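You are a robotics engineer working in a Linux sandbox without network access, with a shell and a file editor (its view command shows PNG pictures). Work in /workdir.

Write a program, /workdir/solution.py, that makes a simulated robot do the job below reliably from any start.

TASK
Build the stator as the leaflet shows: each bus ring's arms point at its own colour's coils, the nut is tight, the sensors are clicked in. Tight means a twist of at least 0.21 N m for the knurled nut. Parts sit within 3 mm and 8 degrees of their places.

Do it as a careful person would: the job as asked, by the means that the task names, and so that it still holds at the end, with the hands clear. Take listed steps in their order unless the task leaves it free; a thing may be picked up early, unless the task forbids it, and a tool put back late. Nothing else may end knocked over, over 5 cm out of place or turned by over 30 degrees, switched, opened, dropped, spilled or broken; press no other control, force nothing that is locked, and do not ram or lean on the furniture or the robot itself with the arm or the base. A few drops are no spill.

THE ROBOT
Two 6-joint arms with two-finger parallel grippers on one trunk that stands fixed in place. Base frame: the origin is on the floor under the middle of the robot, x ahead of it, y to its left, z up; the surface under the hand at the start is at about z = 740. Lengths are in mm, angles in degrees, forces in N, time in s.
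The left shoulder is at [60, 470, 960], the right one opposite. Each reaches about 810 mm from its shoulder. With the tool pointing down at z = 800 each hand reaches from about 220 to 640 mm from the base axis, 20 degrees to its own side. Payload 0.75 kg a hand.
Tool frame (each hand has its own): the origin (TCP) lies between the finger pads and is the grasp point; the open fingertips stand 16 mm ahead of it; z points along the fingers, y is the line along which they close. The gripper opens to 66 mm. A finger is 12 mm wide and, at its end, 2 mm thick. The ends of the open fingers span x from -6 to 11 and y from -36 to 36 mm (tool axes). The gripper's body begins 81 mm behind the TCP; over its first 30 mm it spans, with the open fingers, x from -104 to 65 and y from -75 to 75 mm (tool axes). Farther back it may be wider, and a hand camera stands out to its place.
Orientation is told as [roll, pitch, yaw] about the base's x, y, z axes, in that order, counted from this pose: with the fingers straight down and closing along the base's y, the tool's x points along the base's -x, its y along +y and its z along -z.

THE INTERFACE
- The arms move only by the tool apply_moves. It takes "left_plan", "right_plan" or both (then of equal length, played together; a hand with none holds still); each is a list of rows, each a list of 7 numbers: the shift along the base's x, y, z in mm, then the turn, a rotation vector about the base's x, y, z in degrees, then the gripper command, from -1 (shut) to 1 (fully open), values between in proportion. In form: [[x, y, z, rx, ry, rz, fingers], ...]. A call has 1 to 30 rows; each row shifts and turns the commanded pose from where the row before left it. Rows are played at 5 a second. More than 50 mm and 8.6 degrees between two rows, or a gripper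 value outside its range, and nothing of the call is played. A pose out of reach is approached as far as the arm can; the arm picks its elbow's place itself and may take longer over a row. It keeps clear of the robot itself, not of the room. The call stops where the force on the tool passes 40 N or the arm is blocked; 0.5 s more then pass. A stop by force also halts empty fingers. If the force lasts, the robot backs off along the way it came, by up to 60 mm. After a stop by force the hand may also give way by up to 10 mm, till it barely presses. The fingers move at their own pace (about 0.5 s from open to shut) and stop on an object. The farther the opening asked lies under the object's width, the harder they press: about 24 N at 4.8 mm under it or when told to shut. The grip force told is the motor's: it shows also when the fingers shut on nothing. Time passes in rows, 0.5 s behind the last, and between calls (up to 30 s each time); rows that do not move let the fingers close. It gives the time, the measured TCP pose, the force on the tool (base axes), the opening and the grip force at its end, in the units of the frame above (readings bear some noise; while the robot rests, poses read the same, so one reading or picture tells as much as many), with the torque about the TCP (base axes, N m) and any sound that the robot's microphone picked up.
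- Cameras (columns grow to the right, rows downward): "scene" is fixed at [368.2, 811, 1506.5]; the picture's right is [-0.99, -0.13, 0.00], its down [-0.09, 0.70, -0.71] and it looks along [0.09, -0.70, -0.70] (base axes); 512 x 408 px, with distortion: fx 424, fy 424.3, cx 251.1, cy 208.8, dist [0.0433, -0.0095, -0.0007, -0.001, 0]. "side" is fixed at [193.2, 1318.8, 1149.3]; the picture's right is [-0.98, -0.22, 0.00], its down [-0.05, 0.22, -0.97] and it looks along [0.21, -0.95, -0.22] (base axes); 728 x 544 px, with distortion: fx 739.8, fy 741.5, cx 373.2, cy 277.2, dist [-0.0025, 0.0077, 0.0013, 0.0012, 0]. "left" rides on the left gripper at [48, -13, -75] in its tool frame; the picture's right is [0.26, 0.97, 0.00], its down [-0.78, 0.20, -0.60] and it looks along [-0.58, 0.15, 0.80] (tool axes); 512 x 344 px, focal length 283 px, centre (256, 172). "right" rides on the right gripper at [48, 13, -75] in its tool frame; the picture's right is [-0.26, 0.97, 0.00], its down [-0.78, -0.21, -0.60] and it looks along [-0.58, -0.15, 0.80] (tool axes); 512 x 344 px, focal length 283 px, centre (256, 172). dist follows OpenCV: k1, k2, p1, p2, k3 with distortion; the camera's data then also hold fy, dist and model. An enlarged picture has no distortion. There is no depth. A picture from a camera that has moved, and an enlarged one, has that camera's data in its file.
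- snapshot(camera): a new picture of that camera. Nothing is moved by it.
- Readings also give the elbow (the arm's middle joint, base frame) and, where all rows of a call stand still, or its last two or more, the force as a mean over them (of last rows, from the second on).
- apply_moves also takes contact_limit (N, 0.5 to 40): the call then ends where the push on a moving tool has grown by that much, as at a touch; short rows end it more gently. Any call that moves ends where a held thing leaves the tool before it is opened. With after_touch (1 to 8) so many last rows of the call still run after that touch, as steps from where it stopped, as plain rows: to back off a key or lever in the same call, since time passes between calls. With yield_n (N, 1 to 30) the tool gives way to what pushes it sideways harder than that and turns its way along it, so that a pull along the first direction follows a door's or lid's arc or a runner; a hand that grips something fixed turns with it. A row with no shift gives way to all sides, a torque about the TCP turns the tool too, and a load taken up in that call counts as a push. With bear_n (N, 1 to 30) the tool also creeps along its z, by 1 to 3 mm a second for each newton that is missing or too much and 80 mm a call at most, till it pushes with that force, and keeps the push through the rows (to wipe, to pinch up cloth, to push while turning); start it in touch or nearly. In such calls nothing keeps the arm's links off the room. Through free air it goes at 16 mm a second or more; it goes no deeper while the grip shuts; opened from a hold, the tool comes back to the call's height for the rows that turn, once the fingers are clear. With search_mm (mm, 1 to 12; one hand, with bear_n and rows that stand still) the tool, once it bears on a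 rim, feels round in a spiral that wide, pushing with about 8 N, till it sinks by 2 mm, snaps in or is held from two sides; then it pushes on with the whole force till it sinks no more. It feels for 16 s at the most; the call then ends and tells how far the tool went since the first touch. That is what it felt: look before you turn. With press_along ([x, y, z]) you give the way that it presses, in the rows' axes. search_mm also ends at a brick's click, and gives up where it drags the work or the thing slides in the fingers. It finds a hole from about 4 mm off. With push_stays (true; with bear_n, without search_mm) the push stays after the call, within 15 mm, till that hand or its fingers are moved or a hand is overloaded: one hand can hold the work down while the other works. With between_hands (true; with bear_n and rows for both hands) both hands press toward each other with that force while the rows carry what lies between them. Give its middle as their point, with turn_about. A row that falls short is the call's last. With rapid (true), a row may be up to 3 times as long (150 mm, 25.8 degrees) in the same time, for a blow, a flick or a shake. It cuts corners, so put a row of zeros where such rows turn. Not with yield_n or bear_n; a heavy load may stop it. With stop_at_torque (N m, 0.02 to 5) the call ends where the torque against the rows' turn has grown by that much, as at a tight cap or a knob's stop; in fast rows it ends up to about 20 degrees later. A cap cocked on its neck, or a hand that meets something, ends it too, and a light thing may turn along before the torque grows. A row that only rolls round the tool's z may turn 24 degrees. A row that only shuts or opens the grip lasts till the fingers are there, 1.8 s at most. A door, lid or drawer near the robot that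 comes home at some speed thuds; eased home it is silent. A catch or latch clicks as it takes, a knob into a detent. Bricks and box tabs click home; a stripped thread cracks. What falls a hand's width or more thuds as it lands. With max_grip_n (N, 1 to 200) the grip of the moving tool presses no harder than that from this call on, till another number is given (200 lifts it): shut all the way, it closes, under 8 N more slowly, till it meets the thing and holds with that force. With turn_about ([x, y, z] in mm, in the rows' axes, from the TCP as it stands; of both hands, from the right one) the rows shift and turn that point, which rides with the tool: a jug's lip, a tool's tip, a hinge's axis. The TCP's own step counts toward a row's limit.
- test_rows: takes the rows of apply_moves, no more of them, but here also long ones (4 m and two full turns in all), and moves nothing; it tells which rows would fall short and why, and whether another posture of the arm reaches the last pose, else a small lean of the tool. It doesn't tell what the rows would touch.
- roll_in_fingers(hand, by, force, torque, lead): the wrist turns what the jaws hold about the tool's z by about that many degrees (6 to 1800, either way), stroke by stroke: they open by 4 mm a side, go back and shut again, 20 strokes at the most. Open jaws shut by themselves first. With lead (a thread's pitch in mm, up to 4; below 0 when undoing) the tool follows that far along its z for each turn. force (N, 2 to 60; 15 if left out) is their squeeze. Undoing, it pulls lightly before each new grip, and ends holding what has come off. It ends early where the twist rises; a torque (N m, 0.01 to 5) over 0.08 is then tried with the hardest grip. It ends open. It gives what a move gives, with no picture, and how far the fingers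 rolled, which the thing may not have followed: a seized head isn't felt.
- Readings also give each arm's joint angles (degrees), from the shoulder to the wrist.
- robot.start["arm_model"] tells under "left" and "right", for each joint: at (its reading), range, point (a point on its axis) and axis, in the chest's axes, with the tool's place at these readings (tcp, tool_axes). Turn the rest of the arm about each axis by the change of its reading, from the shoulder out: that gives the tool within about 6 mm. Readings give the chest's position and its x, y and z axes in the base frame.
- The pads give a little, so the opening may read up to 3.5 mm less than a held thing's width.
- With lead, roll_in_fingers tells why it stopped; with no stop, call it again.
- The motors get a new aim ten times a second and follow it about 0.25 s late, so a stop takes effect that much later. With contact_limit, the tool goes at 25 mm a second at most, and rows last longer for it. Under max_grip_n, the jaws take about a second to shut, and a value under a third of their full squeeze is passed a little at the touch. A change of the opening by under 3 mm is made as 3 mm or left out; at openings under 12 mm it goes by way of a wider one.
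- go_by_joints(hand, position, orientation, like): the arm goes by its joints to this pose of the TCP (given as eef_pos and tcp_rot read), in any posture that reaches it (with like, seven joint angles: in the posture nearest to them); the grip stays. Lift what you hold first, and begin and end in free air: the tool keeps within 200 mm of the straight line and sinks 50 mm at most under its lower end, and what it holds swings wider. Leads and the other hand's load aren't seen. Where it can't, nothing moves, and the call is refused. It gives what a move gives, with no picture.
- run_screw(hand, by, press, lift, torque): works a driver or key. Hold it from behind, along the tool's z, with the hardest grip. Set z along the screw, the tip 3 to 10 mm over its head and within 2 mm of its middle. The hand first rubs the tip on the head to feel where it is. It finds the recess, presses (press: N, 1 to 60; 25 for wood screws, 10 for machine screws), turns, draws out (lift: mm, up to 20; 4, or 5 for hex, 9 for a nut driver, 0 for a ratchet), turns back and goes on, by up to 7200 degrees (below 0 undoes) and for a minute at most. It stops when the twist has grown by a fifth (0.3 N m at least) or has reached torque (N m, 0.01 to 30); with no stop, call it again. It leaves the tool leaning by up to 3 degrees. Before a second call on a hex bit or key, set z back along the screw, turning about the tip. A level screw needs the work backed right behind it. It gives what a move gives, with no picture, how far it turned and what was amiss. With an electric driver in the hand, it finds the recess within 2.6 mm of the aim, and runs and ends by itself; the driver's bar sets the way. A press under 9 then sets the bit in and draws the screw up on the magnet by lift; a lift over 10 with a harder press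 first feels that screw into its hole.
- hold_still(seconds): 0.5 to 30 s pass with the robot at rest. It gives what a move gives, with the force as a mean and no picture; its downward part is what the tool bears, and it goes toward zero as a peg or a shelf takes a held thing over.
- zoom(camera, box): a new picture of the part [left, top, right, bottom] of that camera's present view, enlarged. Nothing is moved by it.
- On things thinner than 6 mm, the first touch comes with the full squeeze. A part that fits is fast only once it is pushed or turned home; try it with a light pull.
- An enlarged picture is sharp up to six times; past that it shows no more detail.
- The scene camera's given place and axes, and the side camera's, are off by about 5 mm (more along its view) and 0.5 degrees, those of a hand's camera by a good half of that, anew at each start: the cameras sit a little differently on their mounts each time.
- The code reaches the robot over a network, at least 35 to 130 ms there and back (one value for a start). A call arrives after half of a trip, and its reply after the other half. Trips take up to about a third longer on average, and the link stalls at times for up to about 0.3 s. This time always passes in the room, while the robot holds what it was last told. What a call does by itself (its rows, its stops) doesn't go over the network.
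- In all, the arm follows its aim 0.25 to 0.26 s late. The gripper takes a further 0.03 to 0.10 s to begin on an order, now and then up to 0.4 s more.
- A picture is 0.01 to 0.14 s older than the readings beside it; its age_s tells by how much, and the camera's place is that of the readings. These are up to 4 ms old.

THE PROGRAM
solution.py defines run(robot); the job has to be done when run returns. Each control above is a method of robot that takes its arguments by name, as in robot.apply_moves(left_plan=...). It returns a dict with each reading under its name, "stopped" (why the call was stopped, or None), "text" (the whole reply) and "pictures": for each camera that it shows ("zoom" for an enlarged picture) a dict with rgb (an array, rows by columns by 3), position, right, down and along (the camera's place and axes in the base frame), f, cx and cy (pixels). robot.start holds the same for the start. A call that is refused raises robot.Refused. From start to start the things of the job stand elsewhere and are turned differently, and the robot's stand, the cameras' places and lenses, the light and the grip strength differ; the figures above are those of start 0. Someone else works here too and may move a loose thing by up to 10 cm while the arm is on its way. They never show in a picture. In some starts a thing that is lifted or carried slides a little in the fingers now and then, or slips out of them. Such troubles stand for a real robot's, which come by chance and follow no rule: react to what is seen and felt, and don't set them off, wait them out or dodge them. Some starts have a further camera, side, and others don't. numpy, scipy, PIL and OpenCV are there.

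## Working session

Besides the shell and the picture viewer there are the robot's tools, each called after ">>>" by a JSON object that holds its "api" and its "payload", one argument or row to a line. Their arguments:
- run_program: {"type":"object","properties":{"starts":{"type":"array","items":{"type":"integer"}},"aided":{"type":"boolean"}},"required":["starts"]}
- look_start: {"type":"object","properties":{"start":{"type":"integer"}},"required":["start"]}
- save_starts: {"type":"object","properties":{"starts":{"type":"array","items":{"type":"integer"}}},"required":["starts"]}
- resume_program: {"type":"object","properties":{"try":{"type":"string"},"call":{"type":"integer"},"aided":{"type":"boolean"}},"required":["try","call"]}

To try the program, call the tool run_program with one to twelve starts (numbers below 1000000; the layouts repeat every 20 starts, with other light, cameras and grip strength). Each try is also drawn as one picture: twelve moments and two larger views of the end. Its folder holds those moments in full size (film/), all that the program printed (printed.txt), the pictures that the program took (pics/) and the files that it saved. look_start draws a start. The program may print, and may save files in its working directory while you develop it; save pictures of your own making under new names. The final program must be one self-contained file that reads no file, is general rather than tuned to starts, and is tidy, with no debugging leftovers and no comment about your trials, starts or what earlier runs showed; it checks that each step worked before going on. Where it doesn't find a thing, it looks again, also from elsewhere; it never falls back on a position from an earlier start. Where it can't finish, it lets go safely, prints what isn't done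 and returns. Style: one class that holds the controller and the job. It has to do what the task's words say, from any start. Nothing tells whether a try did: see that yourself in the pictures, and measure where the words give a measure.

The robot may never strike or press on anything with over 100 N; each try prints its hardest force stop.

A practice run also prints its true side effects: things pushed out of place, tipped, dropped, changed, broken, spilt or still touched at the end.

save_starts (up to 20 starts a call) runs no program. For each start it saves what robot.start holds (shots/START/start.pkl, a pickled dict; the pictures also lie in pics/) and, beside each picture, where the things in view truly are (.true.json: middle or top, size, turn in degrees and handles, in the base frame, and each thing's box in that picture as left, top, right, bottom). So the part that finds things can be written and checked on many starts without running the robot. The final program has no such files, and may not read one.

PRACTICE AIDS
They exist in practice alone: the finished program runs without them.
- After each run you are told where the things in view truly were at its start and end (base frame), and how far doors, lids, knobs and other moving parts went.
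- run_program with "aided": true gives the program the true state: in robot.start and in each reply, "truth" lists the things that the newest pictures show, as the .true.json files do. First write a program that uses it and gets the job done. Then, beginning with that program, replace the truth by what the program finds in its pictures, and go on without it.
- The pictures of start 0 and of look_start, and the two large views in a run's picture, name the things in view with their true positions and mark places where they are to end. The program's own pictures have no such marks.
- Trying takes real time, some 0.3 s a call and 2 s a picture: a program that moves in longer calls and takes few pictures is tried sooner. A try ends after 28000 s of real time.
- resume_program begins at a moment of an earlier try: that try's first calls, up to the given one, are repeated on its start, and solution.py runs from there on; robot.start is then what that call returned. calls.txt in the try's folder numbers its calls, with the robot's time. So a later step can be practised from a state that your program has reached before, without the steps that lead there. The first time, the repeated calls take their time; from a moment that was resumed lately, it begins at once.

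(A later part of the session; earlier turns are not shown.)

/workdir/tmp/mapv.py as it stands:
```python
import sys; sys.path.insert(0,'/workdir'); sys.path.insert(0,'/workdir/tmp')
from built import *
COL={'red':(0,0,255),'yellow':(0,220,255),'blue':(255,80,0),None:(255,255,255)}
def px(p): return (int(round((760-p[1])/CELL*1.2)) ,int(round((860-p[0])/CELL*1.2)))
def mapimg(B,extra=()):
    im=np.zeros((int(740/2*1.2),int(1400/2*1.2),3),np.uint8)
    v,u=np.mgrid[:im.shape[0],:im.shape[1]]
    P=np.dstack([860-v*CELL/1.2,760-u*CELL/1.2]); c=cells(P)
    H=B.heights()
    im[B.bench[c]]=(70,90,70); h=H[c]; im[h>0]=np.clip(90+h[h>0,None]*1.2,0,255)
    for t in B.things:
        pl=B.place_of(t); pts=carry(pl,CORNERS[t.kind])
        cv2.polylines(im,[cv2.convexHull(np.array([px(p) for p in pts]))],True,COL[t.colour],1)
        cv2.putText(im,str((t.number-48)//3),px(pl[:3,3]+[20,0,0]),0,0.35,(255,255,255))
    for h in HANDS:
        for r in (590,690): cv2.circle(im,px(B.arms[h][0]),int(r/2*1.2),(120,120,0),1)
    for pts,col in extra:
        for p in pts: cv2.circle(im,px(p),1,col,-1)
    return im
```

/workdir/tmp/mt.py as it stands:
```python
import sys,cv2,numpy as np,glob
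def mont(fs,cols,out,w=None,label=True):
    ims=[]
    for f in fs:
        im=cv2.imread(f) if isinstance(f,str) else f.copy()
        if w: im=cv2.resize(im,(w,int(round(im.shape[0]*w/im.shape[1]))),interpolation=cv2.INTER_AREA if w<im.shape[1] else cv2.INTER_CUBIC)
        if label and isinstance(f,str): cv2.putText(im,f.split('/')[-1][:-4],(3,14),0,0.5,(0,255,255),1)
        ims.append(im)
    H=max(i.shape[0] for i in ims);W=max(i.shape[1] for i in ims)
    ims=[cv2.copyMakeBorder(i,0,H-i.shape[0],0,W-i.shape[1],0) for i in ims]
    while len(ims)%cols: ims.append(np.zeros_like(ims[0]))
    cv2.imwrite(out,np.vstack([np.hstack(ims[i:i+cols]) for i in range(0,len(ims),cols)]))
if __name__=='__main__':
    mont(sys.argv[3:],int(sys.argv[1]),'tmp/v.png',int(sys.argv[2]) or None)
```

```bash
cd /workdir && cat dev/cls_job.py
```

```text
    # ---- Handling parts

    def pick(self, hop):
        """Takes a part as planned. Tells whether it did; it doesn't where a close look changes the plan."""
        thing, hand, grasp = hop.thing, hop.hand, GRASPS[hop.thing.kind][hop.index]
        planned, thing.match = self.place_of(thing), 0.0
        self.opening[hand] = grasp.opening
        self.travel(hand, planned @ grasp.pose @ LOOK_BACK)
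        view = self.look(hand)
        if thing in self.things and thing.match < SURE_MATCH:
            self.discover(view, [thing.kind], self.middle_of(thing), fallen=True)
        if thing not in self.things or not thing.match:
            self.refuted.append(planned[:2, 3])
            self.look_again(thing)
            return False
        change = offset(planned, self.place_of(thing))
        if np.linalg.norm(change[:3]) > 12 or np.linalg.norm(change[3:]) > 12:
            return False
        goal = self.place_of(thing) @ grasp.pose
        if np.linalg.norm(row_between(self.tip(hand), goal @ LOOK_BACK)[:3]) > 5:
            self.move(hand, goal @ pose((0, 0, -35)))
        thing.failures = thing.failures + 1.0 * (np.arange(len(GRASPS[thing.kind])) == hop.index)
        self.grip(hand, thing, hop.index)
        self.move(hand, raised(self.tip(hand), 25), step=20.0)
        return True

    def look_again(self, thing):
        """Forgets where a part was thought to lie, and seeks it."""
        if thing in self.things:
            self.forget(thing)
        if (thing.kind, thing.colour) in self.missing():
            self.search()

    def grip(self, hand, thing, index):
        """Brings the open fingers round a part, a little deeper after a miss, and shuts them."""
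        grasp = GRASPS[thing.kind][index]
        goal = self.place_of(thing) @ grasp.pose
        if np.abs(self.settle(hand, raised(goal, -2 * min(self.misses, 2)), 1.5, 5)[:3]).max() > 4.5:
            raise Trouble("the fingers did not get round the part")
        self.relax(hand)
        width = self.fingers(hand, 0)
        self.note("shut", hand, thing, grasp.width, width, offset(goal, self.tip(hand)))  # log
        if not NARROWEST[thing.kind] < width < grasp.width + 3:
            self.misses += 1
            raise Trouble("the grip missed")
        slide = offset(goal, self.tip(hand))[:3] * [1, 0, 1]
        thing.hand, thing.index, thing.grip, thing.failures = hand, index, inv(grasp.pose @ pose(slide)), 0.0
        self.held, self.misses = thing, 0

    def let_go(self, spare):
        """Opens the fingers by this much and gives the place of the part that they held."""
        thing, hand = self.held, self.held.hand
        self.relax(hand)
        place, self.held = self.place_of(thing), None
        self.fingers(hand, self.reply[hand + "_opening"] + spare)
        return place

    def setting_costs(self, places, drop):
        """How awkward it is to let go of the held part, as it really sits in the fingers, so far over these places."""
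        grasp = SimpleNamespace(pose=inv(self.held.grip), opening=self.reply[self.held.hand + "_opening"] + 14, cost=0, slant=0.4)
        return self.grasp_costs([grasp], raised(places, drop), self.heights())[HANDS.index(self.held.hand), :, 0]

    def put_down(self, place, drop=5):
        """Lowers the held part until the bench takes it, and lets go."""
        thing, hand = self.held, self.held.hand
        self.travel(hand, raised(place, 25) @ inv(thing.grip))
        seen = thing in self.look(hand)["seen"]
        if clearance(grown(self.heights(), 3), place[None], CORNERS[thing.kind])[0] < -2:
            raise Trouble("the place is taken")
        if not np.isfinite(self.setting_costs(place[None], drop)[0]):
            raise Trouble("the part has shifted in the fingers")
        self.settle(hand, raised(place, drop) @ inv(thing.grip), 3.0, 2)
        for depth in (1, 5):
            miss = self.move(hand, raised(place, -depth) @ inv(thing.grip), step=4.0, learn=0, force=(0, 0, -3))
            self.note("down", thing, depth, miss)  # log
            if miss[2] > -0.5:
                break
        if miss[2] - depth > drop + 4:
            raise Trouble("the part does not get down to the bench")
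        thing.goal, rest = None, max(RESTS[thing.kind], key=lambda rest: rest[2, :3] @ place[2, :3])
        self.set_place(thing, self.let_go(14), rest, 3.0)
        self.move(hand, self.tip(hand) @ LOOK_BACK, step=20.0)
        if not seen or miss[2] - depth > 5 or GRASPS[thing.kind][thing.index].rough:
            self.look_again(thing)

    def put_aside(self):
        """Puts the held part down on the nearest free place."""
        places, cramped = self.free_places(self.held, self.heights())
        for drop in (5, 12):
            costs = self.setting_costs(places, drop - 3) + cramped
            if np.isfinite(costs).any():
                return self.put_down(places[np.argmin(costs)], drop)
        raise Trouble("there is no room to put the part down")

    def over_seat(self, seat, height):
        """The fingertips' pose that holds the part over its seat, its foot at this height of the stator."""
        return self.place_of(self.stator) @ raised(seat, height - seat[2, 3]) @ inv(self.held.grip)

    def foot_height(self):
        return (inv(self.place_of(self.stator)) @ self.place_of(self.held))[2, 3]

    def press(self, seat, height, push, radius=0.0):
        """Pushes the held part down to a height, circling its seat's axis to shake it in. Gives its foot's height."""
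        ways = [flat(x, y, 0, 3 * x * y / radius ** 2) for x, y in ngon(radius, 8)] if radius else []
        goals = [self.over_seat(seat @ way, height) for way in ways + [UPRIGHT]]
        miss = self.move(self.held.hand, *goals, step=6.0, learn=0, force=(0, 0, -push))
        self.note("press", height, push, radius, self.foot_height() - height, miss, self.reply["left_ft_force"])  # log
        return self.foot_height()

    def engage(self, seat):
        """Brings the held part onto the tooth or post, or into the socket, that leads to its seat."""
        thing, hand, entry = self.held, self.held.hand, ENTRIES[self.held.kind]
        self.travel(hand, self.over_seat(seat, (STUD_TOP if thing.kind == "ring" else entry) + 14), 10.0)
        if thing.kind == "ring":
            self.look(hand)
            self.settle(hand, self.over_seat(seat, STUD_TOP + 5), 2.5, 2)
            self.move(hand, self.over_seat(seat, entry + 10), step=10.0, learn=4.0)
        for _ in range(4):
            seen = self.look(hand)["seen"]
            if thing not in seen or self.stator not in seen:
                raise Trouble("the part or the stator is not seen")
            miss = self.settle(hand, self.over_seat(seat, entry + 3.5), 1.0, 4)
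            self.note("aligned", thing, miss)  # log
            if any(self.press(seat, entry - 3, 5, radius) < entry - 4.2 for radius in (0, 1.5, 2.5, 3.5)):
                return
            self.move(hand, self.over_seat(seat, entry + 9), step=8.0, learn=0)
        raise Trouble(f"the {thing.kind} does not go on")

    def rise_over(self, view, thing, seat):
        """How far over its seat a view shows a part; None where it isn't there."""
        stator = inv(self.camera(view)) @ self.place_of(self.stator)
        blockers = moved(stator, self.shape_of(self.stator))[1][12:] if thing.kind in ("coil", "sensor") else ()
        fits = [fit_edges(view, SHAPES[thing.kind], stator @ raised(seat, rise), [0.5, 0.5, 3, 0.7, 0.7, 2], SHARP, blockers)
                for rise in np.arange(0, ENTRIES[thing.kind] - seat[2, 3] + 4, 3)]
        fit = marked(view, thing.kind, max(fits, key=lambda one: one["match"] + 0.05 * (one is fits[0])))
        change, (_, inside, _, _) = offset(stator @ seat, fit["pose"]), appearance(view, thing.kind, fit["pose"])
        filled = sum(inside[colour] for colour in ([thing.colour] if thing.colour else LOOKS[thing.kind][0]))
        self.note("seated", view, thing, fit, change, filled)  # log
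        if (fit["match"] > GOOD_MATCH[thing.kind] and filled > 0.35 * FILL[thing.kind]
                and np.hypot(*change[:2]) < 3 and np.abs(change[3:]).max() < 8):
            return change[2]

    def twist(self, hand):
        return -float(self.read[hand][:3, 2] @ self.reply[hand + "_torque"])

    def turn_nut(self, hand, near_home):
        """Makes one stroke with the wrist, feeling for the twist near the end of the thread. Tells if it is tight."""
        if not near_home:
            self.roll(hand, STROKE, 8.5, stop_at_torque=0.25)
            return False
        twists, width = [0.0] * 3, self.reply[hand + "_opening"]
        for angle in np.arange(self.aim[hand][5] + 10, STROKE, 10):
            self.roll(hand, angle, 5.0)
            self.note("twist", self.joints[hand][5], round(self.twist(hand) * 100), self.reply[hand + "_opening"], self.foot_height())  # log
            if self.reply[hand + "_opening"] < width - 0.6:
                self.held.drives += 1
                return np.mean(twists[-3:]) > TIGHT - min(0.02 + 0.01 * self.held.drives, 0.06)
            twists.append(self.twist(hand))
            if np.mean(twists[-3:]) > TIGHT:
                return True
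        return False

    def holds_fast(self, seat):
        """Tries the held part with a light pull."""
        low = self.press(seat, seat[2, 3], 0)
        return self.press(seat, low, -3) < low + 1.5

    def drive_home(self, seat):
        """Takes the held part as far toward its seat as one grip does. Tells whether it is fast there."""
        kind, hand, floor = self.held.kind, self.held.hand, seat[2, 3]
        if kind == "nut":
            rise = self.foot_height() - floor
            for push, radius in ((4, 0), (5, 1.5), (7, 2.5)) if rise > THREAD - 0.7 else ():
                if self.press(seat, floor + THREAD, push, radius) < floor + THREAD + 2:
                    break
            return self.turn_nut(hand, rise < 2.8 or self.held.drives > 0)
        if kind == "sensor":
            self.sounds = ""
            for push in (3, 8, 13, 18, 22):
                self.press(seat, floor - 2, push)
                if "snap" in self.sounds:
                    return True
            self.held.drives += 1
            return self.held.drives > 1 and self.holds_fast(seat)
        for push, radius in ((4, 0), (5, 0), (7, 0), (8, 1.5), (12, 2)):
            if self.press(seat, max(floor, self.foot_height() - 11), push, radius) < floor + 1.5:
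                break
        return True

    def push_home(self):
        """Drives the held part on, lets go of it and looks how far it has got."""
        thing, hand, (_, option) = self.held, self.held.hand, self.held.goal
        try:
            thing.fast = self.drive_home(option)
        except Trouble as trouble:
            self.note("stopped", trouble)  # log
            thing.fast, thing.drives = False, thing.drives + 1
        rise = self.foot_height() - option[2, 3]
        self.let_go(12 if thing.kind == "nut" else 7)
        thing.seat = raised(option, rise)
        self.move(hand, raised(self.tip(hand), 35), step=20.0)
        if thing.kind == "nut" and not thing.fast:
            self.roll(hand, -STROKE, 23.0)
        self.review(thing)

    def review(self, thing):
        """Looks how far a part has got on its way to its seat."""
        seat, option = thing.goal
        self.things = [other for other in self.things if other is not thing]
        view = self.look("left")
        rise = self.rise_over(view, thing, option) if self.stator in view["seen"] else None
        if rise is None:
            self.discover(view, [thing.kind], carry(self.place_of(self.stator) @ option, MIDDLES[thing.kind]), fallen=True)
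            raise Trouble(f"the {thing.kind} is not seen on its seat")
        self.things.append(thing)
        thing.seat = raised(option, rise)
        if thing.fast and rise < (3.2 if thing.kind == "nut" else 2.4):
            thing.seat, thing.goal = seat, None

    def insert(self, seat, option):
        self.held.goal, self.held.drives = (seat, option), 0
        self.engage(option)
        self.push_home()

    def retake(self, thing):
        """Grips a part anew that is on its way to its seat, and drives it on."""
        hand, grasp = "left", GRASPS[thing.kind][thing.index]
        if thing.kind == "nut":
            thing.seat = thing.seat @ flat(0, 0, 0, yaw_of(inv(self.place_of(thing)) @ self.tip(hand) @ inv(grasp.pose)))
        self.opening[hand] = grasp.width + (11 if thing.kind == "nut" else 7)
        above = raised(self.place_of(thing) @ grasp.pose, 18)
        if np.linalg.norm(row_between(self.tip(hand), above)[:3]) > 30:
            self.travel(hand, raised(above, 20))
            self.look(hand)
        self.move(hand, above, step=20.0)
        self.grip(hand, thing, thing.index)
        thing.seat = None
        self.push_home()

    def slide_stator(self, angle, distance):
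        """Draws the stator over the mat by a tooth, as far as swinging the hand upright takes it."""
        hand, tooth, tilts = "left", flat(0, 0, 0, angle) @ pose((67, 0, 38)), np.arange(-4, 46, 0.25)
        grasps = np.array([[tooth @ pose(turn=(0, tilt, 0)) @ tool_pose((0, 0, -9), yaw) for tilt in tilts]
                           for yaw in (0, 180)])
        tips = self.place_of(self.stator) @ grasps
        costs = self.strain(hand, tips) + self.strain(hand, tips @ LOOK_BACK) - self.joints_for(hand, tips)[..., 2] / 15
        costs[clearance(grown(self.heights(), 14), tips.reshape(-1, 4, 4), BODY).reshape(2, -1) < 8] = np.inf
        if not np.isfinite(costs.min()):
            raise Trouble("the stator is out of reach")
        side, first = np.unravel_index(np.argmin(costs), costs.shape)
        self.opening[hand] = 32.0
        self.travel(hand, tips[side, first] @ LOOK_BACK)
        self.see_stator()
        start = self.place_of(self.stator)
        tips, way = start @ grasps[side, :first + 1], (start @ tooth)[:3, 0]
        self.settle(hand, tips[-1] @ pose((0, 0, -22)), 1.5, 3)
        miss = self.settle(hand, tips[-1], 2.0, 2)
        self.note("tooth", tilts[first], side, miss, self.joints[hand])  # log
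        if np.linalg.norm(miss[:3]) > 5 or not 20 < self.fingers(hand, 0) < 29:
            raise Trouble("the grip on the stator missed")
        goals = []
        for run in np.arange(15, distance + 22, 15):
            options = pose(run * way) @ tips
            elbows = np.abs(self.joints_for(hand, options)[:, 2] - self.joints[hand][2] + run / 20)
            best = np.argmin(np.where(np.isfinite(self.strain(hand, options)), elbows, np.inf))
            if elbows[best] > 2 and goals:
                break
            goals.append(options[best])
        try:
            miss = self.move(hand, *goals, step=6.0, learn=0, force=15 * way + [0, 0, 3])
            self.note("drag", len(goals), miss, self.reply["left_ft_force"], self.reply["left_opening"], self.joints[hand])  # log
        finally:
            self.relax(hand)
            shift = (self.tip(hand) @ pose((0, 0, -9)) - start @ tooth)[:3, 3]
            self.set_place(self.stator, pose(shift) @ start, UPRIGHT, 5.0)
            self.fingers(hand, 32)
            self.move(hand, self.tip(hand) @ LOOK_BACK, step=20.0)
        self.see_stator()

    def see_stator(self):
        if self.stator not in self.look("left")["seen"]:
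            raise Trouble("the stator is not seen")

    # ---- The job

    def next_hop(self, kind, colour, seats):
        """The next hop of a part toward one of these seats, or else of another that is in its way."""
        parts = self.loose(kind, colour)
        parts.sort(key=lambda part: np.linalg.norm((self.place_of(part) - self.place_of(self.stator))[:2, 3]))
        hop = cheapest(self.route(part, seats, direct=True) for part in parts)
        for part in parts:
            if hop.cost > (DETOUR if hop.seat else 3 * DETOUR):
                hop = cheapest([hop, self.route(part, seats)])
        if np.isfinite(hop.cost):
            return hop
        near = np.linalg.norm(MAP_POINTS - self.place_of(hop.thing)[:2, 3], axis=2) < 120
        needed = near | self.shared_ground(MAP_POINTS, 35)
        others = [thing for thing in self.loose() if thing not in parts and needed[cells(self.place_of(thing)[:2, 3])]]
        return cheapest([hop] + [self.route(thing, keep_out=needed) for thing in others])

    def clearing_hop(self, in_the_way, swept):
        """The next hop that clears the stator's way, if possible not onto the ground between the arms."""
        hop = cheapest(self.route(thing, keep_out=swept | self.shared_ground(MAP_POINTS, 35)) for thing in in_the_way)
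        return hop if np.isfinite(hop.cost) else cheapest(self.route(thing, keep_out=swept) for thing in in_the_way)

    def advance(self, kind, colour, seats):
        """Does the next thing that it takes to fill one of these seats."""
        if self.held:
            return self.put_aside()
        for thing in self.things:
            if thing.goal:
                return self.retake(thing)
        if not self.stator or not self.loose(kind, colour):
            self.search()
            if not self.stator or not self.loose(kind, colour):
                raise Trouble(f"no {kind if self.stator else 'stator'} is found")
        for thing in self.loose(kind, colour):
            if thing.doubtful:
                return self.inspect(thing)
        begun = any(thing.seat is not None for thing in self.things)
        if self.overreach(np.zeros((1, 2)))[0] > (12 if begun else 0):
            pull, in_the_way, swept = self.stator_way()
            self.note("way", pull, in_the_way)  # log
            if not in_the_way:
                return self.slide_stator(*pull)
            hop = self.clearing_hop(in_the_way, swept)
        else:
            hop = self.next_hop(kind, colour, seats)
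        self.note("hop", hop)  # log
        if not np.isfinite(hop.cost):
            self.inspect(hop.thing)
            raise Trouble(f"there is no way to take the {hop.thing.kind}")
        if self.pick(hop):
            self.insert(*hop.seat) if hop.seat else self.put_down(hop.place)

    def working_hand(self):
        return HANDS[self.parked["left"]]

    def recover(self):
        """Backs the working hand off, and looks round it. A part lost right over its seat may have landed on it."""
        hand, lost = self.working_hand(), self.held if self.lost_hold() else None
        if lost:
            self.held = None
            self.things.remove(lost)
        if not self.held:
            self.fingers(hand, max(self.opening[hand], self.reply[hand + "_opening"] + 8))
        self.move(hand, raised(self.tip(hand), 45), step=20.0)
        if lost and lost.goal and np.linalg.norm((self.tip(hand) - self.place_of(self.stator) @ lost.goal[0])[:2, 3]) < 20:
            with suppress(Trouble):
                lost.fast = False
                return self.review(lost)
        if not self.held:
            self.suspect(self.tip(hand)[:3, 3])
            self.search()

    def open_seats(self, seats):
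        return [seat for seat in seats if not any(thing.seat is seat for thing in self.things)]

    def fill_one(self, kind, colour, seats):
        """Works until one of these seats is filled. Tells whether it got there."""
        troubles = 0
        for _ in range(30):
            try:
                self.advance(kind, colour, seats)
            except Trouble as trouble:
                self.note("trouble", trouble)  # log
                troubles += 1
                with suppress(Trouble):
                    self.recover()
            if len(self.open_seats(seats)) < len(seats):
                return True
            if troubles > 6:
                break
        return False

    def assemble(self):
        """Goes through the leaflet's steps, as far as they can be done."""
        self.survey()
        for kind, colour, seats in STEPS:
            while self.open_seats(seats):
                if not self.fill_one(kind, colour, self.open_seats(seats)):
                    return

    def withdraw(self):
        """Sets down whatever is still held, and takes both hands clear."""
        hand = self.working_hand()
        with suppress(Trouble):
            if self.held:
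                self.put_aside()
        with suppress(Trouble):
            if self.held:
                below = clearance(self.heights(), self.place_of(self.held)[None], CORNERS[self.held.kind])[0]
                self.move(hand, raised(self.tip(hand), 2 - below), step=8.0, learn=0)
        self.held = None
        for hand in (hand, HANDS[hand == "left"]):
            with suppress(Trouble):
                self.fingers(hand, self.reply[hand + "_opening"] + 8)
                self.park(hand)

    def build(self):
        with suppress(Trouble):
            self.assemble()
        self.withdraw()
        undone = [f"{len(self.open_seats(seats))} x {colour or ''} {kind}".replace("  ", " ")
                  for kind, colour, seats in STEPS if self.open_seats(seats)]
        print("Not fitted: " + ", ".join(undone) if undone else "The stator is built.")
```

```bash
cd /workdir && cat dev/cls_plan.py dev/cls_move.py
```

```text
    # ---- Planning

    def loose(self, kind=None, colour=None):
        return [thing for thing in self.things if thing.seat is None and thing.kind in ENTRIES
                and (kind is None or (thing.kind, thing.colour) == (kind, colour))]

    def heights(self, *without):
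        heights = np.maximum(self.backdrop, PLATFORM)
        for thing in self.things:
            if thing is not self.held and thing not in without:
                raise_heights(heights, thing.kind, self.place_of(thing))
        return heights

    def strain(self, hand, tips):
        """How near to its limits an arm comes for these poses; infinite beyond them."""
        margins = limit_margins(self.joints_for(hand, tips))
        cost = (np.maximum(1 - margins / SOFT_MARGIN, 0) ** 2).sum(-1)
        return np.where((margins < HARD_MARGIN).any(-1), np.inf, cost)

    def grasp_costs(self, grasps, places, heights):
        """How awkward each grasp is for each hand at each place, as [hand, place, grasp]."""
        fine, coarse = grown(heights, 4), grown(heights, 14)
        costs = np.full((2, len(places), len(grasps)), np.inf, np.float32)
        for index, grasp in enumerate(grasps):
            ups = places[:, 2, :3] @ grasp.pose[:3, :3]
            at = np.flatnonzero((ups[:, 2] < -0.45) & (np.abs(ups[:, 1]) < grasp.slant))
            if len(at):
                tips = places[at] @ grasp.pose
                strains = np.array([np.maximum(self.strain(hand, tips), self.strain(hand, tips @ LOOK_BACK)) for hand in HANDS])
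                reached = np.isfinite(strains).any(0)
                at, strains, tips = at[reached], strains[:, reached], tips[reached]
                fingers = finger_points(grasp.opening)
                body = np.minimum(clearance(coarse, tips, BODY), clearance(coarse, tips @ LOOK_BACK, BODY))
                cost = grasp.cost + 1.5 * (1 + tips[:, 2, 2]) + 0.5 * (clearance(coarse, tips, fingers) < 0)
                brush = np.maximum(0.3 - clearance(fine, tips, fingers), 0)
                cost += np.maximum(20 - body, 0) / 40 + np.minimum(4 * brush, 2) + brush / 2
                costs[:, at, index] = np.where((body > 4) & (brush < 3.5), cost + strains, np.inf)
        return costs

    def seat_options(self, thing, seat):
        period = max(PERIODS[thing.kind], 30)
        return [seat @ flat(0, 0, 0, yaw) for yaw in range(0, 360, period)]

    def seat_costs(self, thing, seats):
        """How awkward it is for the left hand to bring a part to each seat with each grasp, as [seat, grasp]."""
        grasps, places = GRASPS[thing.kind], self.place_of(self.stator) @ np.array(seats)
        costs, coarse = np.full((len(seats), len(grasps)), np.inf), grown(np.maximum(self.backdrop, PLATFORM), 14)
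        for index, grasp in enumerate(grasps):
            if grasp.final:
                tips = places @ grasp.pose
                costs[:, index] = np.maximum(self.strain("left", tips), self.strain("left", raised(tips, 60)))
                costs[clearance(coarse, tips, BODY) < 4, index] = np.inf
                if thing.kind == "nut":
                    costs[:, index] += np.abs(self.joints_for("left", tips)[:, 5]) / 200
        return costs

    def free_places(self, thing, heights):
        """Poses in which a part may be put down near its place or between the arms, and how cramped they are."""
        free = self.bench & (heights < 1)
        room = CELL * cv2.distanceTransform(free.astype(np.uint8), cv2.DIST_L2, 5)[::10, ::10] - RADII[thing.kind]
        away = np.linalg.norm(SPOTS - self.place_of(thing)[:2, 3], axis=2)
        sparse = np.indices(away.shape).sum(0) % 2 == 0
        usable = (room > 10) & ((self.ranges(SPOTS).max(0) < 690) | (sparse & (away < 260))) & (away > 15)
        rests = RESTS[thing.kind][:1 if self.place_of(thing)[2, 2] > 0.9 else 3]
        turned = [flat(0, 0, 0, yaw) @ rest for rest in rests
                  for yaw in range(0, max(PERIODS[thing.kind], 30) if rest[2, 2] > 0.9 else 360, 30)]
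        places = np.array([pose((x, y, TABLE)) for x, y in SPOTS[usable]]).reshape(-1, 1, 4, 4) @ np.array(turned)
        cramped = np.maximum(35 - room[usable], 0) / 40 + away[usable] / 1500 + np.maximum(np.abs(SPOTS[usable, 0] - 460) - 150, 0) / 100
        return places.reshape(-1, 4, 4), np.repeat(cramped, len(turned))

    def route(self, thing, seats=None, keep_out=None, direct=False):
        """The first hop on the cheapest way of a part to one of these seats, or else to a handier place.

        A part that the left hand can't take upright as it lies gets there by way of places on the bench."""
        grasps, heights = GRASPS[thing.kind], self.heights(thing)
        now = self.grasp_costs(grasps, self.place_of(thing)[None], heights)[:, 0] + thing.failures
        finish = np.full(now.shape, np.inf)
        hop = SimpleNamespace(cost=np.inf, thing=thing, hand="left", index=0, place=None, seat=None)
        if seats:
            options = [(seat, option) for seat in seats for option in self.seat_options(thing, seat)]
            at_seats = self.seat_costs(thing, [option for _, option in options])
            finish[0], hop.index = at_seats.min(0), np.argmin(now[0] + at_seats.min(0))
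            hop.cost, hop.seat = now[0, hop.index] + finish[0, hop.index], options[np.argmin(at_seats[:, hop.index])]
        else:
            finish[0] = [0 if grasp.final else np.inf for grasp in grasps]
        places, cramped = self.free_places(thing, heights)
        if direct or hop.cost < DETOUR or not len(places) or not np.isfinite(now).any():
            return hop
        plain = np.array([grasp.plain for grasp in grasps])
        useful = np.union1d(np.flatnonzero(plain), np.argsort(np.where(plain, np.inf, now.min(0)))[:16])
        costs, onward = self.grasp_costs([grasps[index] for index in useful], places, heights), finish[:, useful]
        for _ in range(4):
            ready = 1 + cramped + np.minimum((costs + onward[:, None]).min((0, 2)), np.inf if seats else 9)
            via = costs + ready[:, None]
            onward = np.minimum(onward, via.min(1))
        if keep_out is not None:
            via[:, grown(keep_out, RADII[thing.kind] + 10)[cells(places[:, :3, 3])] > 0] = np.inf
        totals = now[:, useful] + via.min(1)
        if totals.min() < hop.cost:
            side, best = np.unravel_index(np.argmin(totals), totals.shape)
            hop.cost, hop.hand, hop.index = totals.min(), HANDS[side], useful[best]
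            hop.seat, hop.place = None, places[np.argmin(via[side, :, best])]
        return hop

    def shared_ground(self, spots, spare=0.0):
        """Which of these spots both hands can work on."""
        left, right = self.ranges(spots) - spare
        return (left < 580) & (right < 650) & (spots[..., 0] > BENCH_EDGE + 60 - spare)

    def stator_circles(self):
        return [(carry(self.place_of(self.stator), (x, y, 0))[:2], radius) for x, y, radius in STATOR_CIRCLES]

    def overreach(self, shifts):
        """Were the stator shifted so: by how much a seat would lie out of easy reach, or room to hand parts over lack."""
        shoulder, (_, upper, fore, *_) = self.arms["left"]
        seats = carry(self.place_of(self.stator), [seat[:3, 3] for *_, seats in STEPS for seat in seats])
        beyond = np.linalg.norm(seats[:, None, :2] + shifts - shoulder[:2], axis=2).max(0) - 0.965 * (upper + fore)
        shared = SPOTS[self.shared_ground(SPOTS)][:, None]
        room = np.min([np.linalg.norm(shared - middle - shifts, axis=2) - radius for middle, radius in self.stator_circles()], 0)
        return np.maximum(beyond, 48 - room.max(0))

    def stator_way(self):
        """The handiest pull that brings the stator into reach, the parts in its way, and the ground it sweeps."""
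        taken = [yaw_of(thing.seat) for thing in self.things if thing.kind == "coil" and thing.seat is not None]
        teeth = [angle for angle in range(15, 360, 30) if all(abs(wrap(angle - other)) > 40 for other in taken)]
        if not teeth:
            raise Trouble("the stator stands out of reach")
        pulls = np.array([*product(teeth, range(20, 400, 10))])
        shifts = pulls[:, 1:] * np.array(headings(*pulls[:, 0] + yaw_of(self.place_of(self.stator))))[:, :2]
        beyond = self.overreach(shifts)
        pulls, shifts = (one[beyond <= max(-12, beyond.min())] for one in (pulls, shifts))
        circles = self.stator_circles()
        things = [thing for thing in self.things if thing.seat is None and thing is not self.stator]
        middles = np.array([self.place_of(thing)[:2, 3] for thing in things]).reshape(-1, 2)
        gaps = np.min([to_segments(middles, middle, shifts) - radius for middle, radius in circles], 0)
        hits = gaps - np.array([RADII[thing.kind] for thing in things]).reshape(-1, 1) < 8
        room = CELL * cv2.distanceTransform(self.bench.astype(np.uint8), cv2.DIST_L2, 5)
        overhang = np.max([radius - room[cells(middle + shifts)] for middle, radius in circles], 0).clip(0)
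        weights = np.array([100 if thing.kind in ENTRIES else 5000 for thing in things])
        best = np.argmin(np.linalg.norm(shifts, axis=1) + weights @ hits + 20 * overhang - 0.3 * shifts[:, 1])
        swept = np.any([to_segments(MAP_POINTS.reshape(-1, 2), middle, shifts[[best]]) < radius + 5
                        for middle, radius in circles], 0)
        return pulls[best], [thing for thing, hit in zip(things, hits[:, best]) if hit], swept.reshape(MAP_SIZE)
    # ---- Moving

    def leads(self, hand, joints):
        return trailing(self.arms[hand], joints) + self.lead[hand]

    def holding_aim(self, hand):
        """The aims that keep the joints where they are."""
        return self.joints[hand] + self.leads(hand, self.joints[hand]).mean(0)

    def go_to(self, hand, aim):
        """Sets the joints' aims outright, so that the commanded pose is known exactly."""
        target = forward(self.arms[hand], aim)
        turn = Rotation.from_matrix(target[:3, :3] @ DOWN).as_euler("xyz", degrees=True)
        try:
            self.take(self.robot.go_by_joints(hand=hand, position=target[:3, 3].tolist(), orientation=turn.tolist(),
                                              like=self.reply[hand + "_joint angles"]))
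        except self.robot.Refused as refusal:
            self.note("refused", refusal)  # log
            self.command[hand], self.aim[hand] = self.read[hand], self.joints[hand]
        else:
            self.command[hand], self.aim[hand] = target, aim

    def play(self, hand, rows, **options):
        """Plays rows. A stop resets the commanded poses of both hands, so they are set anew before Trouble is raised."""
        for k in range(0, len(rows), 30):
            try:
                self.take(self.robot.apply_moves(**{hand + "_plan": rows[k:k + 30]}, **options))
                stop = self.reply["stopped"] or (self.lost_hold() and "the part has left the fingers")
            except self.robot.Refused as refusal:
                stop = str(refusal)
            if stop:
                for each in (hand, HANDS[hand == "left"]):
                    self.go_to(each, self.holding_aim(each))
                raise Trouble(stop)

    def lost_hold(self):
        return self.held is not None and self.reply[self.held.hand + "_opening"] < 0.8 * NARROWEST[self.held.kind]

    def line(self, hand, start, end, step):
        """Joint angles that take the fingertips straight from one posture to another, easing out."""
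        shares = np.linspace(0, 1, 9)
        tips = [self.tip(hand, start + share * (end - start)) for share in shares]
        turn = 8 * max(np.linalg.norm(row_between(a, b)[3:]) for a, b in zip(tips, tips[1:]))
        first, shift = tips[0][:3, 3], tips[-1][:3, 3] - tips[0][:3, 3]
        steps = np.ones(int(np.ceil(max(np.linalg.norm(shift) / step, turn / 7.5) + 0.6)))
        steps[-1] = 0.35
        path = []
        for share in np.cumsum(steps) / steps.sum():
            blend = start + share * (end - start)
            joints = self.joints_for(hand, pose(first + share * shift, self.tip(hand, blend)[:3, :3]))
            path.append(joints if limit_margins(joints).min() > 0 and np.abs(joints - blend).max() < 60 else blend)
        return path

    def rows_to(self, hand, aim, force=(0, 0, 0)):
        self.aim[hand] = aim
        aim = aim + bending(self.arms[hand], aim, force)
        target = forward(self.arms[hand], aim.clip(JOINT_LOW - 4, JOINT_HIGH + 1))
        row, self.command[hand] = row_between(self.command[hand], target), target
        parts = int(np.ceil(max(np.linalg.norm(row[:3]) / 49.5, np.linalg.norm(row[3:]) / 8.5, 0.5)))
        return [[*map(float, row / parts), self.opening[hand] / 33 - 1]] * parts

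    def follow(self, hand, path, force=(0, 0, 0)):
        """Plays a path of joint angles, leading each joint against sag and friction. Gives each joint's last step."""
        reached, run, rows = self.joints[hand], np.zeros(6), []
        for joints in path:
            change, (back, on) = joints - reached, self.leads(hand, joints)
            moving = np.abs(change) > 0.03
            run, reached = np.where(moving, change, run), np.where(moving, joints, reached)
            rows += self.rows_to(hand, np.where(moving, joints + np.where(change > 0, on, back), self.aim[hand]), force)
        self.play(hand, rows)
        return run

    def move(self, hand, *goals, via=(), step=44.0, learn=np.inf, force=(0, 0, 0)):
        """Takes the fingertips through these poses, pushing with a force, and gives the miss as a shift and a turn.

        The joints' leads learn from the miss; one over learn counts as a touch instead."""
        path = [self.joints[hand], *via]
        for goal in goals:
            path += self.line(hand, path[-1], self.joints_for(hand, goal).clip(JOINT_LOW, JOINT_HIGH), step)
        run = self.follow(hand, path[1:], force)
        miss = row_between(goals[-1], self.tip(hand))
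        self.note("move", hand, miss, self.aim[hand] - self.joints[hand], run, self.leads(hand, path[-1]), learn, len(path) - 1)  # log
        if np.linalg.norm(miss[:3]) < learn:
            lag = (path[-1] - self.joints[hand]).clip(-1, 1) * (run != 0) * (np.abs(run) < 2.5)
            lag[1:3] *= 1.0 if path[-1][2] > STRETCHED else 0.3
            self.lead[hand] = (self.lead[hand] + lag * np.where([run < 0, run > 0], 0.45, 0.2)).clip(-LEAD_LIMIT, LEAD_LIMIT)
        return miss

    def settle(self, hand, goal, within, tries):
        """Moves to a pose and corrects until the readings agree with it, asking less with each try."""
        for bound in within * (1 + 0.3 * np.arange(tries)):
            miss = self.move(hand, goal, step=15.0, learn=9.0)
            if np.linalg.norm(miss[:2]) < bound and abs(miss[2]) < max(bound, 1.5) and np.abs(miss[3:]).max() < 1.2 * bound:
                break
        return miss

    def relax(self, hand):
        """Stops pushing, where the hand is."""
        self.play(hand, self.rows_to(hand, self.holding_aim(hand)))

    def roll(self, hand, angle, step, **options):
        """Turns the last joint alone to an angle."""
        by = angle - self.aim[hand][5]
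        count = int(np.ceil(abs(by) / step + 1e-6))
        row = [0.0, 0.0, 0.0, *map(float, self.command[hand][:3, 2] * by / count), self.opening[hand] / 33 - 1]
        self.command[hand], self.aim[hand] = self.command[hand] @ flat(0, 0, 0, by), np.r_[self.aim[hand][:5], angle]
        self.play(hand, [row] * count, **options)

    def fingers(self, hand, opening):
        """Opens or shuts the fingers. A brief touch on the way, which reads as a lost hold, doesn't stop them."""
        self.opening[hand] = float(np.clip(opening, 0, 66))
        rows = [[0.0] * 6 + [self.opening[hand] / 33 - 1]]
        try:
            self.play(hand, rows)
        except Trouble:
            self.play(hand, rows)
        return self.reply[hand + "_opening"]

    def travel(self, hand, goal, margin=12.0):
        """Goes to a pose, no higher over the things between than it has to. The other arm makes room first."""
        other = HANDS[hand == "left"]
        if not self.parked[other]:
            self.park(other)
        self.parked[hand] = False
        self.cross(hand, goal, margin)

    def cross(self, hand, goal, margin):
        start, heights = self.tip(hand), grown(self.heights(), 14)
        path = [self.joints[hand]] + self.line(hand, self.joints[hand], self.joints_for(hand, goal), 8.0)
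        tips = np.array([self.tip(hand, joints) for joints in path])
        points = np.vstack([BODY, finger_points(self.opening[hand])])
        if self.held:
            points = np.vstack([points, carry(self.held.grip, CORNERS[self.held.kind])])
            open_mat = (grown(~self.bench, 40) == 0) & (heights < 27)
            ways = [low_way(tips, bow, heights, open_mat, points, margin) for bow in BOWS]
            for _, way in sorted(ways, key=lambda one: one[0]):
                joints = self.joints_for(hand, way)
                if limit_margins(joints).min() > 0.5 and np.abs(joints - path).max() < 60:
                    rise = self.line(hand, path[0], joints[0], CARRY_STEP) if way[0, 2, 3] > start[2, 3] + 1 else []
                    return self.move(hand, goal, via=rise + evenly(way, joints), step=CARRY_STEP)
        lacking = margin - clearance(heights, tips[1:], points)
        height = (tips[1:, 2, 3] + lacking)[lacking > 0].max(initial=0)
        over = [raised(end, height - end[2, 3]) for end in (start, goal) if height > end[2, 3]]
        self.move(hand, *over, goal, step=CARRY_STEP if self.held else 44.0)

    def park(self, hand):
        """Takes a hand out of the way, and rids its commanded pose of the drift that many rows add up to."""
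        self.parked[hand] = True
        self.cross(hand, tool_pose(PARK[hand], 0), 25.0)
        self.go_to(hand, self.aim[hand])
```

```bash
cd /workdir && cat dev/plan.py; cat tmp/mv.py tmp/ed.py
```

```text
from see import *  # dev

PARK = {"left": (330, 520, 980), "right": (330, -520, 980)}
HARD_MARGIN, SOFT_MARGIN = np.array([3, 0.8, 3, 5, 3, 4]), np.array([10, 6, 14, 25, 15, 15])
PLATFORM = np.float32(135 * (MAP_POINTS[..., 0] < 182))
STROKE, THREAD, TIGHT = 158.0, 8.5, 0.31
LOOK_BACK = pose((0, 0, -45))
RADII = {kind: np.hypot(*corners[:, :2].T).max() for kind, corners in CORNERS.items()} | {"sensor": 19.0}
SPOTS = MAP_POINTS[::10, ::10]
DETOUR = 1.6
CARRY_STEP, BOWS = 22.0, np.vstack([np.zeros(2), ngon(40, 8), ngon(85, 8)])
STATOR_CIRCLES = np.array([[0, 0, 92], [103, -35, 35], [103, 35, 35]])


def coil_seats(*angles):
    return [flat(0, 0, DISC_TOP, angle) @ pose((COIL_RADIUS, 0, 0)) for angle in angles]


STEPS = [("coil", "red", coil_seats(-15, 15, 165, 195)),
         ("coil", "yellow", coil_seats(45, 75, 225, 255)),
         ("coil", "blue", coil_seats(105, 135, 285, 315)),
         ("ring", "red", [flat(0, 0, BOSS_TOP, 0)]),
         ("ring", "yellow", [flat(0, 0, BOSS_TOP + 9, 60)]),
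         ("ring", "blue", [flat(0, 0, BOSS_TOP + 18, 120)]),
         ("washer", None, [flat(0, 0, BOSS_TOP + 27)]),
         ("nut", None, [flat(0, 0, BOSS_TOP + 35)]),
         ("sensor", None, [flat(SOCKET_RADIUS, k * SOCKET_PITCH, SOCKET_FLOOR, 0) for k in (-1, 0, 1)])]
NEEDED = {("stator", None): 1} | {(kind, colour): len(seats) for kind, colour, seats in STEPS}
ENTRIES = {"coil": TOOTH_TOP, "ring": HEX_TOP, "washer": STUD_TOP, "nut": STUD_TOP, "sensor": SOCKET_TOP}


def headings(*angles):
    return [rot((0, 0, angle))[:, 0] for angle in angles]


def askew(*angles):
    """Lines across a lying sensor that are so far off square."""
    return [line for angle in angles for line in (rot((angle, 0, 0))[:, 1], rot((0, angle, 0))[:, 0])]


# Ways to pinch a part: its point between the pads, the lines to close along, its width, how far the tips may
# pass that point, and how much worse than the best way this is. A rough pinch only serves to fetch a part nearer.
ROUGH = 1.5
PINCHES = {
    "coil": [((0, 0, 12), headings(0), 42, 3, 0.0), ((0, 0, 12), headings(90), 44, 1, 0.6),
             ((0, 0, 12), [(0, 0, 1)], 24, 6, 0.3)],
    "ring": [((0, 0, 4.5), headings(90), 52, 3, 0.0), ((0, 0, 4.5), headings(48, 69, 111, 132), 52, 3, 0.2)],
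    "washer": [((0, 0, 4), headings(*range(0, 180, 30)), 48, 2.5, 0.0)],
    "nut": [((0, 0, 9.5), headings(*range(0, 180, 30)), 32, 5, 0.0)],
    "sensor": [((0, 0, 27), headings(90), 15.8, 4, 0.0), ((0, 0, 27), headings(0), 11.4, 4, 0.1),
               ((0, 0, 17), [(0, 0, 1)], 33.9, 4, 0.4), ((0, 0, 17), askew(-18, 18), 26, 4, ROUGH),
               ((0, 0, 17), askew(-72, -36, 36, 72), 37, 4, ROUGH + 0.5), ((0, 0, 4), askew(0), 14, 2, ROUGH)],
}
NARROWEST = {kind: 0.68 * min(pinch[2] for pinch in pinches) for kind, pinches in PINCHES.items()}


def grasps_of(kind):
    """Fingertip poses in a part's frame that suit one of its rests, with room to spare and for cramped places."""
    grasps = []
    for (spare, floor, extra), rest, pinch in product(((14, 1.5, 0), (8, 4.5, 0.9)), RESTS[kind], PINCHES[kind]):
        middle, lines, width, depth, cost = pinch
        up, height, rough = rest[2, :3], carry(rest, middle)[2], cost >= ROUGH
        slant = 0.1 if rough else 0.35
        for line, flip, tilt in product(np.array(lines, float), (1, -1), range(-50, 51, 10)):
            if abs(line @ up) < slant and not (rough and rest is UPRIGHT):
                along = rot(flip * line * tilt) @ unit(line * (line @ up) - up)
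                axes = np.c_[np.cross(flip * line, along), flip * line, along]
                lowest = 5.2 * abs(axes[:, 0] @ up) + (width + spare) / 2 * abs(line @ up)
                lift = max(floor + lowest - height - depth * along @ up, 0)
                aside = TIP[0, 3] if kind == "nut" else 0
                grasps.append(SimpleNamespace(
                    pose=pose(middle + lift * up, axes) @ pose((aside, 0, depth)), width=width,
                    opening=min(width + spare, 66), cost=cost + extra, slant=slant, rough=rough,
                    plain=not (rough or extra), final=along[2] < -0.9999 and cost < 0.3))
    return grasps


GRASPS = {kind: grasps_of(kind) for kind in PINCHES}
BODY = np.array([*product(np.linspace(-107, 62, 9), np.linspace(-75, 75, 7), [-99]),
                 *product([-138, -60, 62], np.linspace(-60, 60, 5), [-129, -170]),
                 *product([35, 62], [-30, 0, 30], [-86]), *product([-45, 45], [-45, 0, 45], [-215])])


def finger_points(opening):
    return np.array([[x, side * (opening / 2 + y), -back]
                     for back in (0, 6, 13, 21, 30, 41, 55, 75) for side in (-1, 1)
                     for x in (-5.2 - 0.15 * back, 0, 5.2 + 0.22 * back) for y in (0, 0.9 + 0.39 * back)])


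def grown(image, by):
    size = 2 * int(round(by / CELL)) + 1
    return cv2.dilate(image.astype(np.float32), cv2.getStructuringElement(cv2.MORPH_ELLIPSE, (size, size)))


def raise_heights(heights, kind, place):
    """Enters a thing into a map of heights over the bench."""
    corners = carry(place, CORNERS[kind])
    window = tuple(slice(index.min(), index.max() + 1) for index in cells(corners))
    for planes in moved(place, SHAPES[kind])[1]:
        rise = np.where(np.abs(planes[:, 2]) < 1e-6, 1e-6, planes[:, 2])
        limits = (planes[:, 3] + 0.5 - MAP_POINTS[window] @ planes[:, :2].T) / rise
        top, bottom = limits[..., rise > 0].min(-1), limits[..., rise < 0].max(-1)
        heights[window] = np.maximum(heights[window], np.where(top > bottom, top - TABLE, 0))


def clearance(heights, tips, points):
    """For each fingertip pose, how far these points of the hand stay above the height map."""
    result = np.empty(len(tips))
    for k in range(0, len(tips), 2000):
        spots = points @ tips[k:k + 2000, :3, :3].transpose(0, 2, 1) + tips[k:k + 2000, None, :3, 3]
        result[k:k + 2000] = (spots[..., 2] - TABLE - heights[cells(spots)]).min(1)
    return result


def low_way(tips, bow, heights, open_mat, points, margin):
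    """Bends a straight way sideways and lays it low over what is there. Gives the risk of a fall on it, and its poses."""
    tips, share = tips.copy(), np.linspace(0, 1, len(tips))[:, None]
    tips[:, :2, 3] += 4 * share * (1 - share) * bow
    tips[1:-1, 2, 3] = tips[[0, -1], 2, 3].min()
    needed = tips[:, 2, 3] + np.maximum(margin - clearance(heights, tips, points), 0)
    steps = np.r_[0, np.linalg.norm(np.diff(tips[:, :2, 3], axis=0), axis=1)]
    apart = np.abs(np.subtract.outer(np.cumsum(steps), np.cumsum(steps)))
    tips[:, 2, 3] = (needed - 1.2 * np.maximum(apart - CARRY_STEP, 0)).max(1)
    return steps @ (((tips[:, 2, 3] - TABLE) / 40) ** 2 + np.where(open_mat[cells(tips[:, :3, 3])], 1, 7)), tips


def evenly(tips, joints):
    """The joint angles along a way, taken at an even pace."""
    rows = np.array([row_between(a, b) for a, b in zip(tips, tips[1:])]).reshape(-1, 2, 3)
    progress = np.r_[0, np.cumsum((np.linalg.norm(rows, axis=2) / [CARRY_STEP, 7.5]).max(1))]
    marks = np.linspace(0, progress[-1], int(progress[-1]) + 2)[1:]
    return list(np.array([np.interp(marks, progress, angles) for angles in joints.T]).T)


def cheapest(hops):
    return min(hops, key=lambda hop: hop.cost)


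def to_segments(points, start, shifts):
    """The distance of each point from each straight way that begins at start."""
    away = points[:, None] - start
    share = ((away * shifts).sum(-1) / np.maximum((shifts ** 2).sum(-1), 1e-9)).clip(0, 1)
    return np.linalg.norm(away - share[..., None] * shifts, axis=-1)
import sys,pickle,numpy as np
np.set_printoptions(precision=1,suppress=True,linewidth=220)
D=pickle.load(open(f'runs/{sys.argv[1]}/log.pkl','rb')); a,b=map(float,sys.argv[2:4])
for e in D['log']:
    if e['what']=='move' and a<=e['t']<=b: print('%.1f'%e['t'],e['hand'],'miss',e['miss'],'aim-q',e['seen'].round(2),'run',np.sign(e['run']).astype(int),'q',e['q'].round(),'F',e['force'])
    if e['what']=='sight' and e.get('range',999)<200 and False: print(e)
def sub(f,old,new,count=1):
    p='/workdir/dev/'+f+'.py'; s=open(p).read()
    assert s.count(old)>=1,(f,old)
    assert count!=1 or s.count(old)==1,(f,old,s.count(old))
    open(p,'w').write(s.replace(old,new))
def between(f,start,end,new):
    p='/workdir/dev/'+f+'.py'; s=open(p).read()
    assert s.count(start)==1,(f,start,s.count(start))
    i=s.index(start); j=s.index(end,i) if end else len(s)
    open(p,'w').write(s[:i]+new+s[j:])
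```

```bash
cd /workdir && grep -n "trouble" runs/032_start94/out.txt | cut -c1-200; echo; tail -60 runs/032_start94/out.txt | cut -c1-260; cat tmp/tum.py
```

```text
1116.0     twist 131.5 8 30.6 80.0
1117.2     twist 141.7 6 30.6 80.0
1118.4     twist 151.8 4 30.6 80.0
1124.9     sight 101 stator#0 0.65 1894 [-0.  -0.3  0.   0.   0.  -0.1] 1
1124.9   view 101 left tip [452.5 178.6 861.8] seen 1 missing [('nut', None)]
1124.9     seated 101 nut#16 0.64 94 [-0.2 -0.2  1.7  0.2 -0.2  0. ] 0.88
1124.9 call 683
1130.0     shut left nut#16 32 30.9 [-1.   1.1  0.4 -0.1 -0.2 -0.1]
1131.2     twist -148.8 11 30.9 79.7
1132.4     twist -139.2 10 30.9 79.7
1133.7     twist -129.0 5 30.9 79.7
1134.9     twist -119.1 13 30.6 79.6
1136.1     twist -109.4 15 30.6 79.6
1137.3     twist -99.6 15 30.6 79.4
1138.5     twist -89.9 18 30.6 79.4
1139.7     twist -79.6 17 30.6 79.4
1140.9     twist -69.1 9 30.6 79.5
1142.2     twist -59.4 13 30.6 79.4
1143.4     twist -49.6 14 30.6 79.6
1144.6     twist -39.7 14 30.6 79.7
1145.8     twist -29.7 19 30.6 79.6
1147.0     twist -19.6 21 30.9 79.6
1148.2     twist -10.3 28 30.9 79.6
1149.4     twist -0.5 34 30.9 79.5
1150.6     twist 9.3 36 30.9 79.6
1153.7     sight 102 stator#0 0.55 1848 [-0.  -0.3 -0.  -0.1 -0.   0. ] 0
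1153.7   view 102 left tip [448.5 182.2 857.4] seen 1 missing [('nut', None)]
1153.7     seated 102 nut#16 0.64 94 [-0.1  0.1  1.4  0.1 -0.3 -0. ] 0.88
1153.7 call 708
1153.7 HOP sensor#22 [ 632. -229.  745.] right cost 3.43 grasp 62 15.8 29.8 tilt 20 -> (array([ 548., -215.,  745.]), 'up 0.0')
1175.4     sight 103 sensor#22 0.49 83 [-0.7 -0.8 -0.2 -0.8 -0.1 -0. ] 3
1175.4   view 103 right tip [ 645.5 -231.8  783.7] seen 1 missing []
1175.4     discover 103 [ 648. -230.] sensor dark 0.39 sensor dark 0.51 tumbled [ 632. -230.  745.] up [ 1.  -0.   0.2]
1182.7     shut right sensor#22 15.8 15.0 [-0.1 -0.3  0.6  0.2 -0.  -0. ]
1192.0     grip 104 sensor#22 0.84 46 [ 1.1  0.5 -1.6  0.4  4.7 -0.4]
1192.0   view 104 right tip [ 537.3 -191.2  768.6] seen 1 missing []
1195.2     down sensor#22 1 [ 1.5 -1.5 -0.2 -0.2 -0.2 -0.1]
1198.2 call 724
1198.2 HOP sensor#22 [ 550. -216.  745.] right cost 2.13 grasp 52 15.8 29.8 tilt 30 -> (array([400.,   0., 740.]), 'up 1.0')
1217.8     sight 105 sensor#22 0.65 93 [ 0.3 -1.  -2.   0.1 -1.5 -0.3] 9
1217.8   view 105 right tip [ 526.1 -175.7  782.7] seen 1 missing []
1217.8     discover 105 [ 543. -203.] sensor dark 0.63
1222.6     shut right sensor#22 15.8 15.3 [-1.1  0.6  0.8  0.1 -0.  -0.2]
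1227.4     grip 106 sensor#22 0.74 70 [-2.4  1.2  0.2  3.1 12.6 -2.6]
1227.4   view 106 right tip [400.3  -0.1 788.8] seen 2 missing []
1227.4   TROUBLE the part has shifted in the fingers
1229.2 call 734
1229.2   TROUBLE there is no room to put the part down
1230.6 call 735
1230.6   TROUBLE there is no room to put the part down
1231.9 call 736
1231.9   TROUBLE there is no room to put the part down
1233.3 call 737
1233.3   TROUBLE there is no room to put the part down
1234.7 call 738
1234.7   TROUBLE there is no room to put the part down
1236.0 call 739
1236.0   TROUBLE there is no room to put the part down
Not fitted: 3 x sensor
END seated 17 pics 106 cpu 176
from mapv import *
import glob,json,time
from mt import mont
def picfile(run,n):
    return sorted((f for f in glob.glob(f'runs/{run}/pics/*.png') if not f.split('/')[-1].startswith('000')),key=lambda f:int(f.split('/')[-1].split('_')[0]))[n-1]
def getview(run,n,D=None):
    D=D or pickle.load(open(f'runs/{run}/log.pkl','rb'))
    e=[e for e in D['log'] if e['what']=='view' and e['n']==n][0]
    B=revive(run,min(D['moments']))
    f=picfile(run,n); j=json.load(open(f[:-3]+'json')); j['rgb']=np.ascontiguousarray(cv2.imread(f)[...,::-1]); v=make_view(j)
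    v.update(hand=e['hand'],opening=e['opening'],seen=[],n=n,joints=B.joints[e['hand']])
    for hull in finger_hulls(v['opening']): v['free'][silhouette(v,carry(inv(e['mount']),hull),4)]=0
    v['paint']=paint(v,e['mat']); B.camera=lambda view,errors=None:e['camera']; B.reply={'clock':0}
    B.things=[];B.held=None
    for k,c,p,seen,seat,held in e['things']:
        if held: continue
        t=B.add_thing(k,c,p,None)
        if k=='stator': B.stator=t
        if seat: t.seat=inv(B.place_of(B.stator))@p
    return B,v
def show(B,v,kind,places,k=4,half=55):
    cam=B.camera(v); c=project(v,carry(inv(cam)@places[0],MIDDLES[kind]))
    half=int(np.clip(42*v['f']/np.linalg.norm(places[0][:3,3]-cam[:3,3]),20,120)); k=150/half
    M=np.array([[k,0,150-k*c[0]],[0,k,150-k*c[1]]]); im=cv2.warpAffine(np.clip(v['rgb'][...,::-1]*1.3,0,255).astype(np.uint8),M,(300,300),flags=cv2.INTER_CUBIC)
    for pl in places:
        fr=inv(cam)@pl; p,a=edge_points(v,SHAPES[kind],fr,spacing=1.5)
        for u in project(v,carry(fr,p)): cv2.circle(im,tuple(np.round(M@np.r_[u,1]).astype(int).tolist()),0,(0,255,0),-1)
    return im
if __name__=='__main__':
    ims=[]
    for run,n,kind,spot in [('024_start38',48,'coil',(396,609)),('024_start38',50,'coil',(394,608)),('024_start38',109,'coil',(396,611)),('024_start38',110,'coil',(398,617)),
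                       ('024_start33',101,'sensor',(550,-184)),('024_start33',102,'sensor',(548,-183)),('024_start33',101,'sensor',(561,-53)),('024_start33',90,'sensor',(637,-112))]:
        B,v=getview(run,n); spot=np.r_[spot,750.]
        t0=time.time(); a=B.best_pose(v,kind,spot,RESTS[kind]); b=B.tumbled_pose(v,kind,spot)
        print(run,n,'usual %.2f tumbled %.2f'%(a[0],b[0]),b[1],carry(b[2],MIDDLES[kind]),'up',b[2][2,:3].round(2).tolist(),'low %.1f'%(carry(b[2],CORNERS[kind])[:,2].min()-TABLE),'%.1fs'%(time.time()-t0))
        ims.append(show(B,v,kind,[b[2]]))
    mont(ims,4,'tmp/v.png')
```

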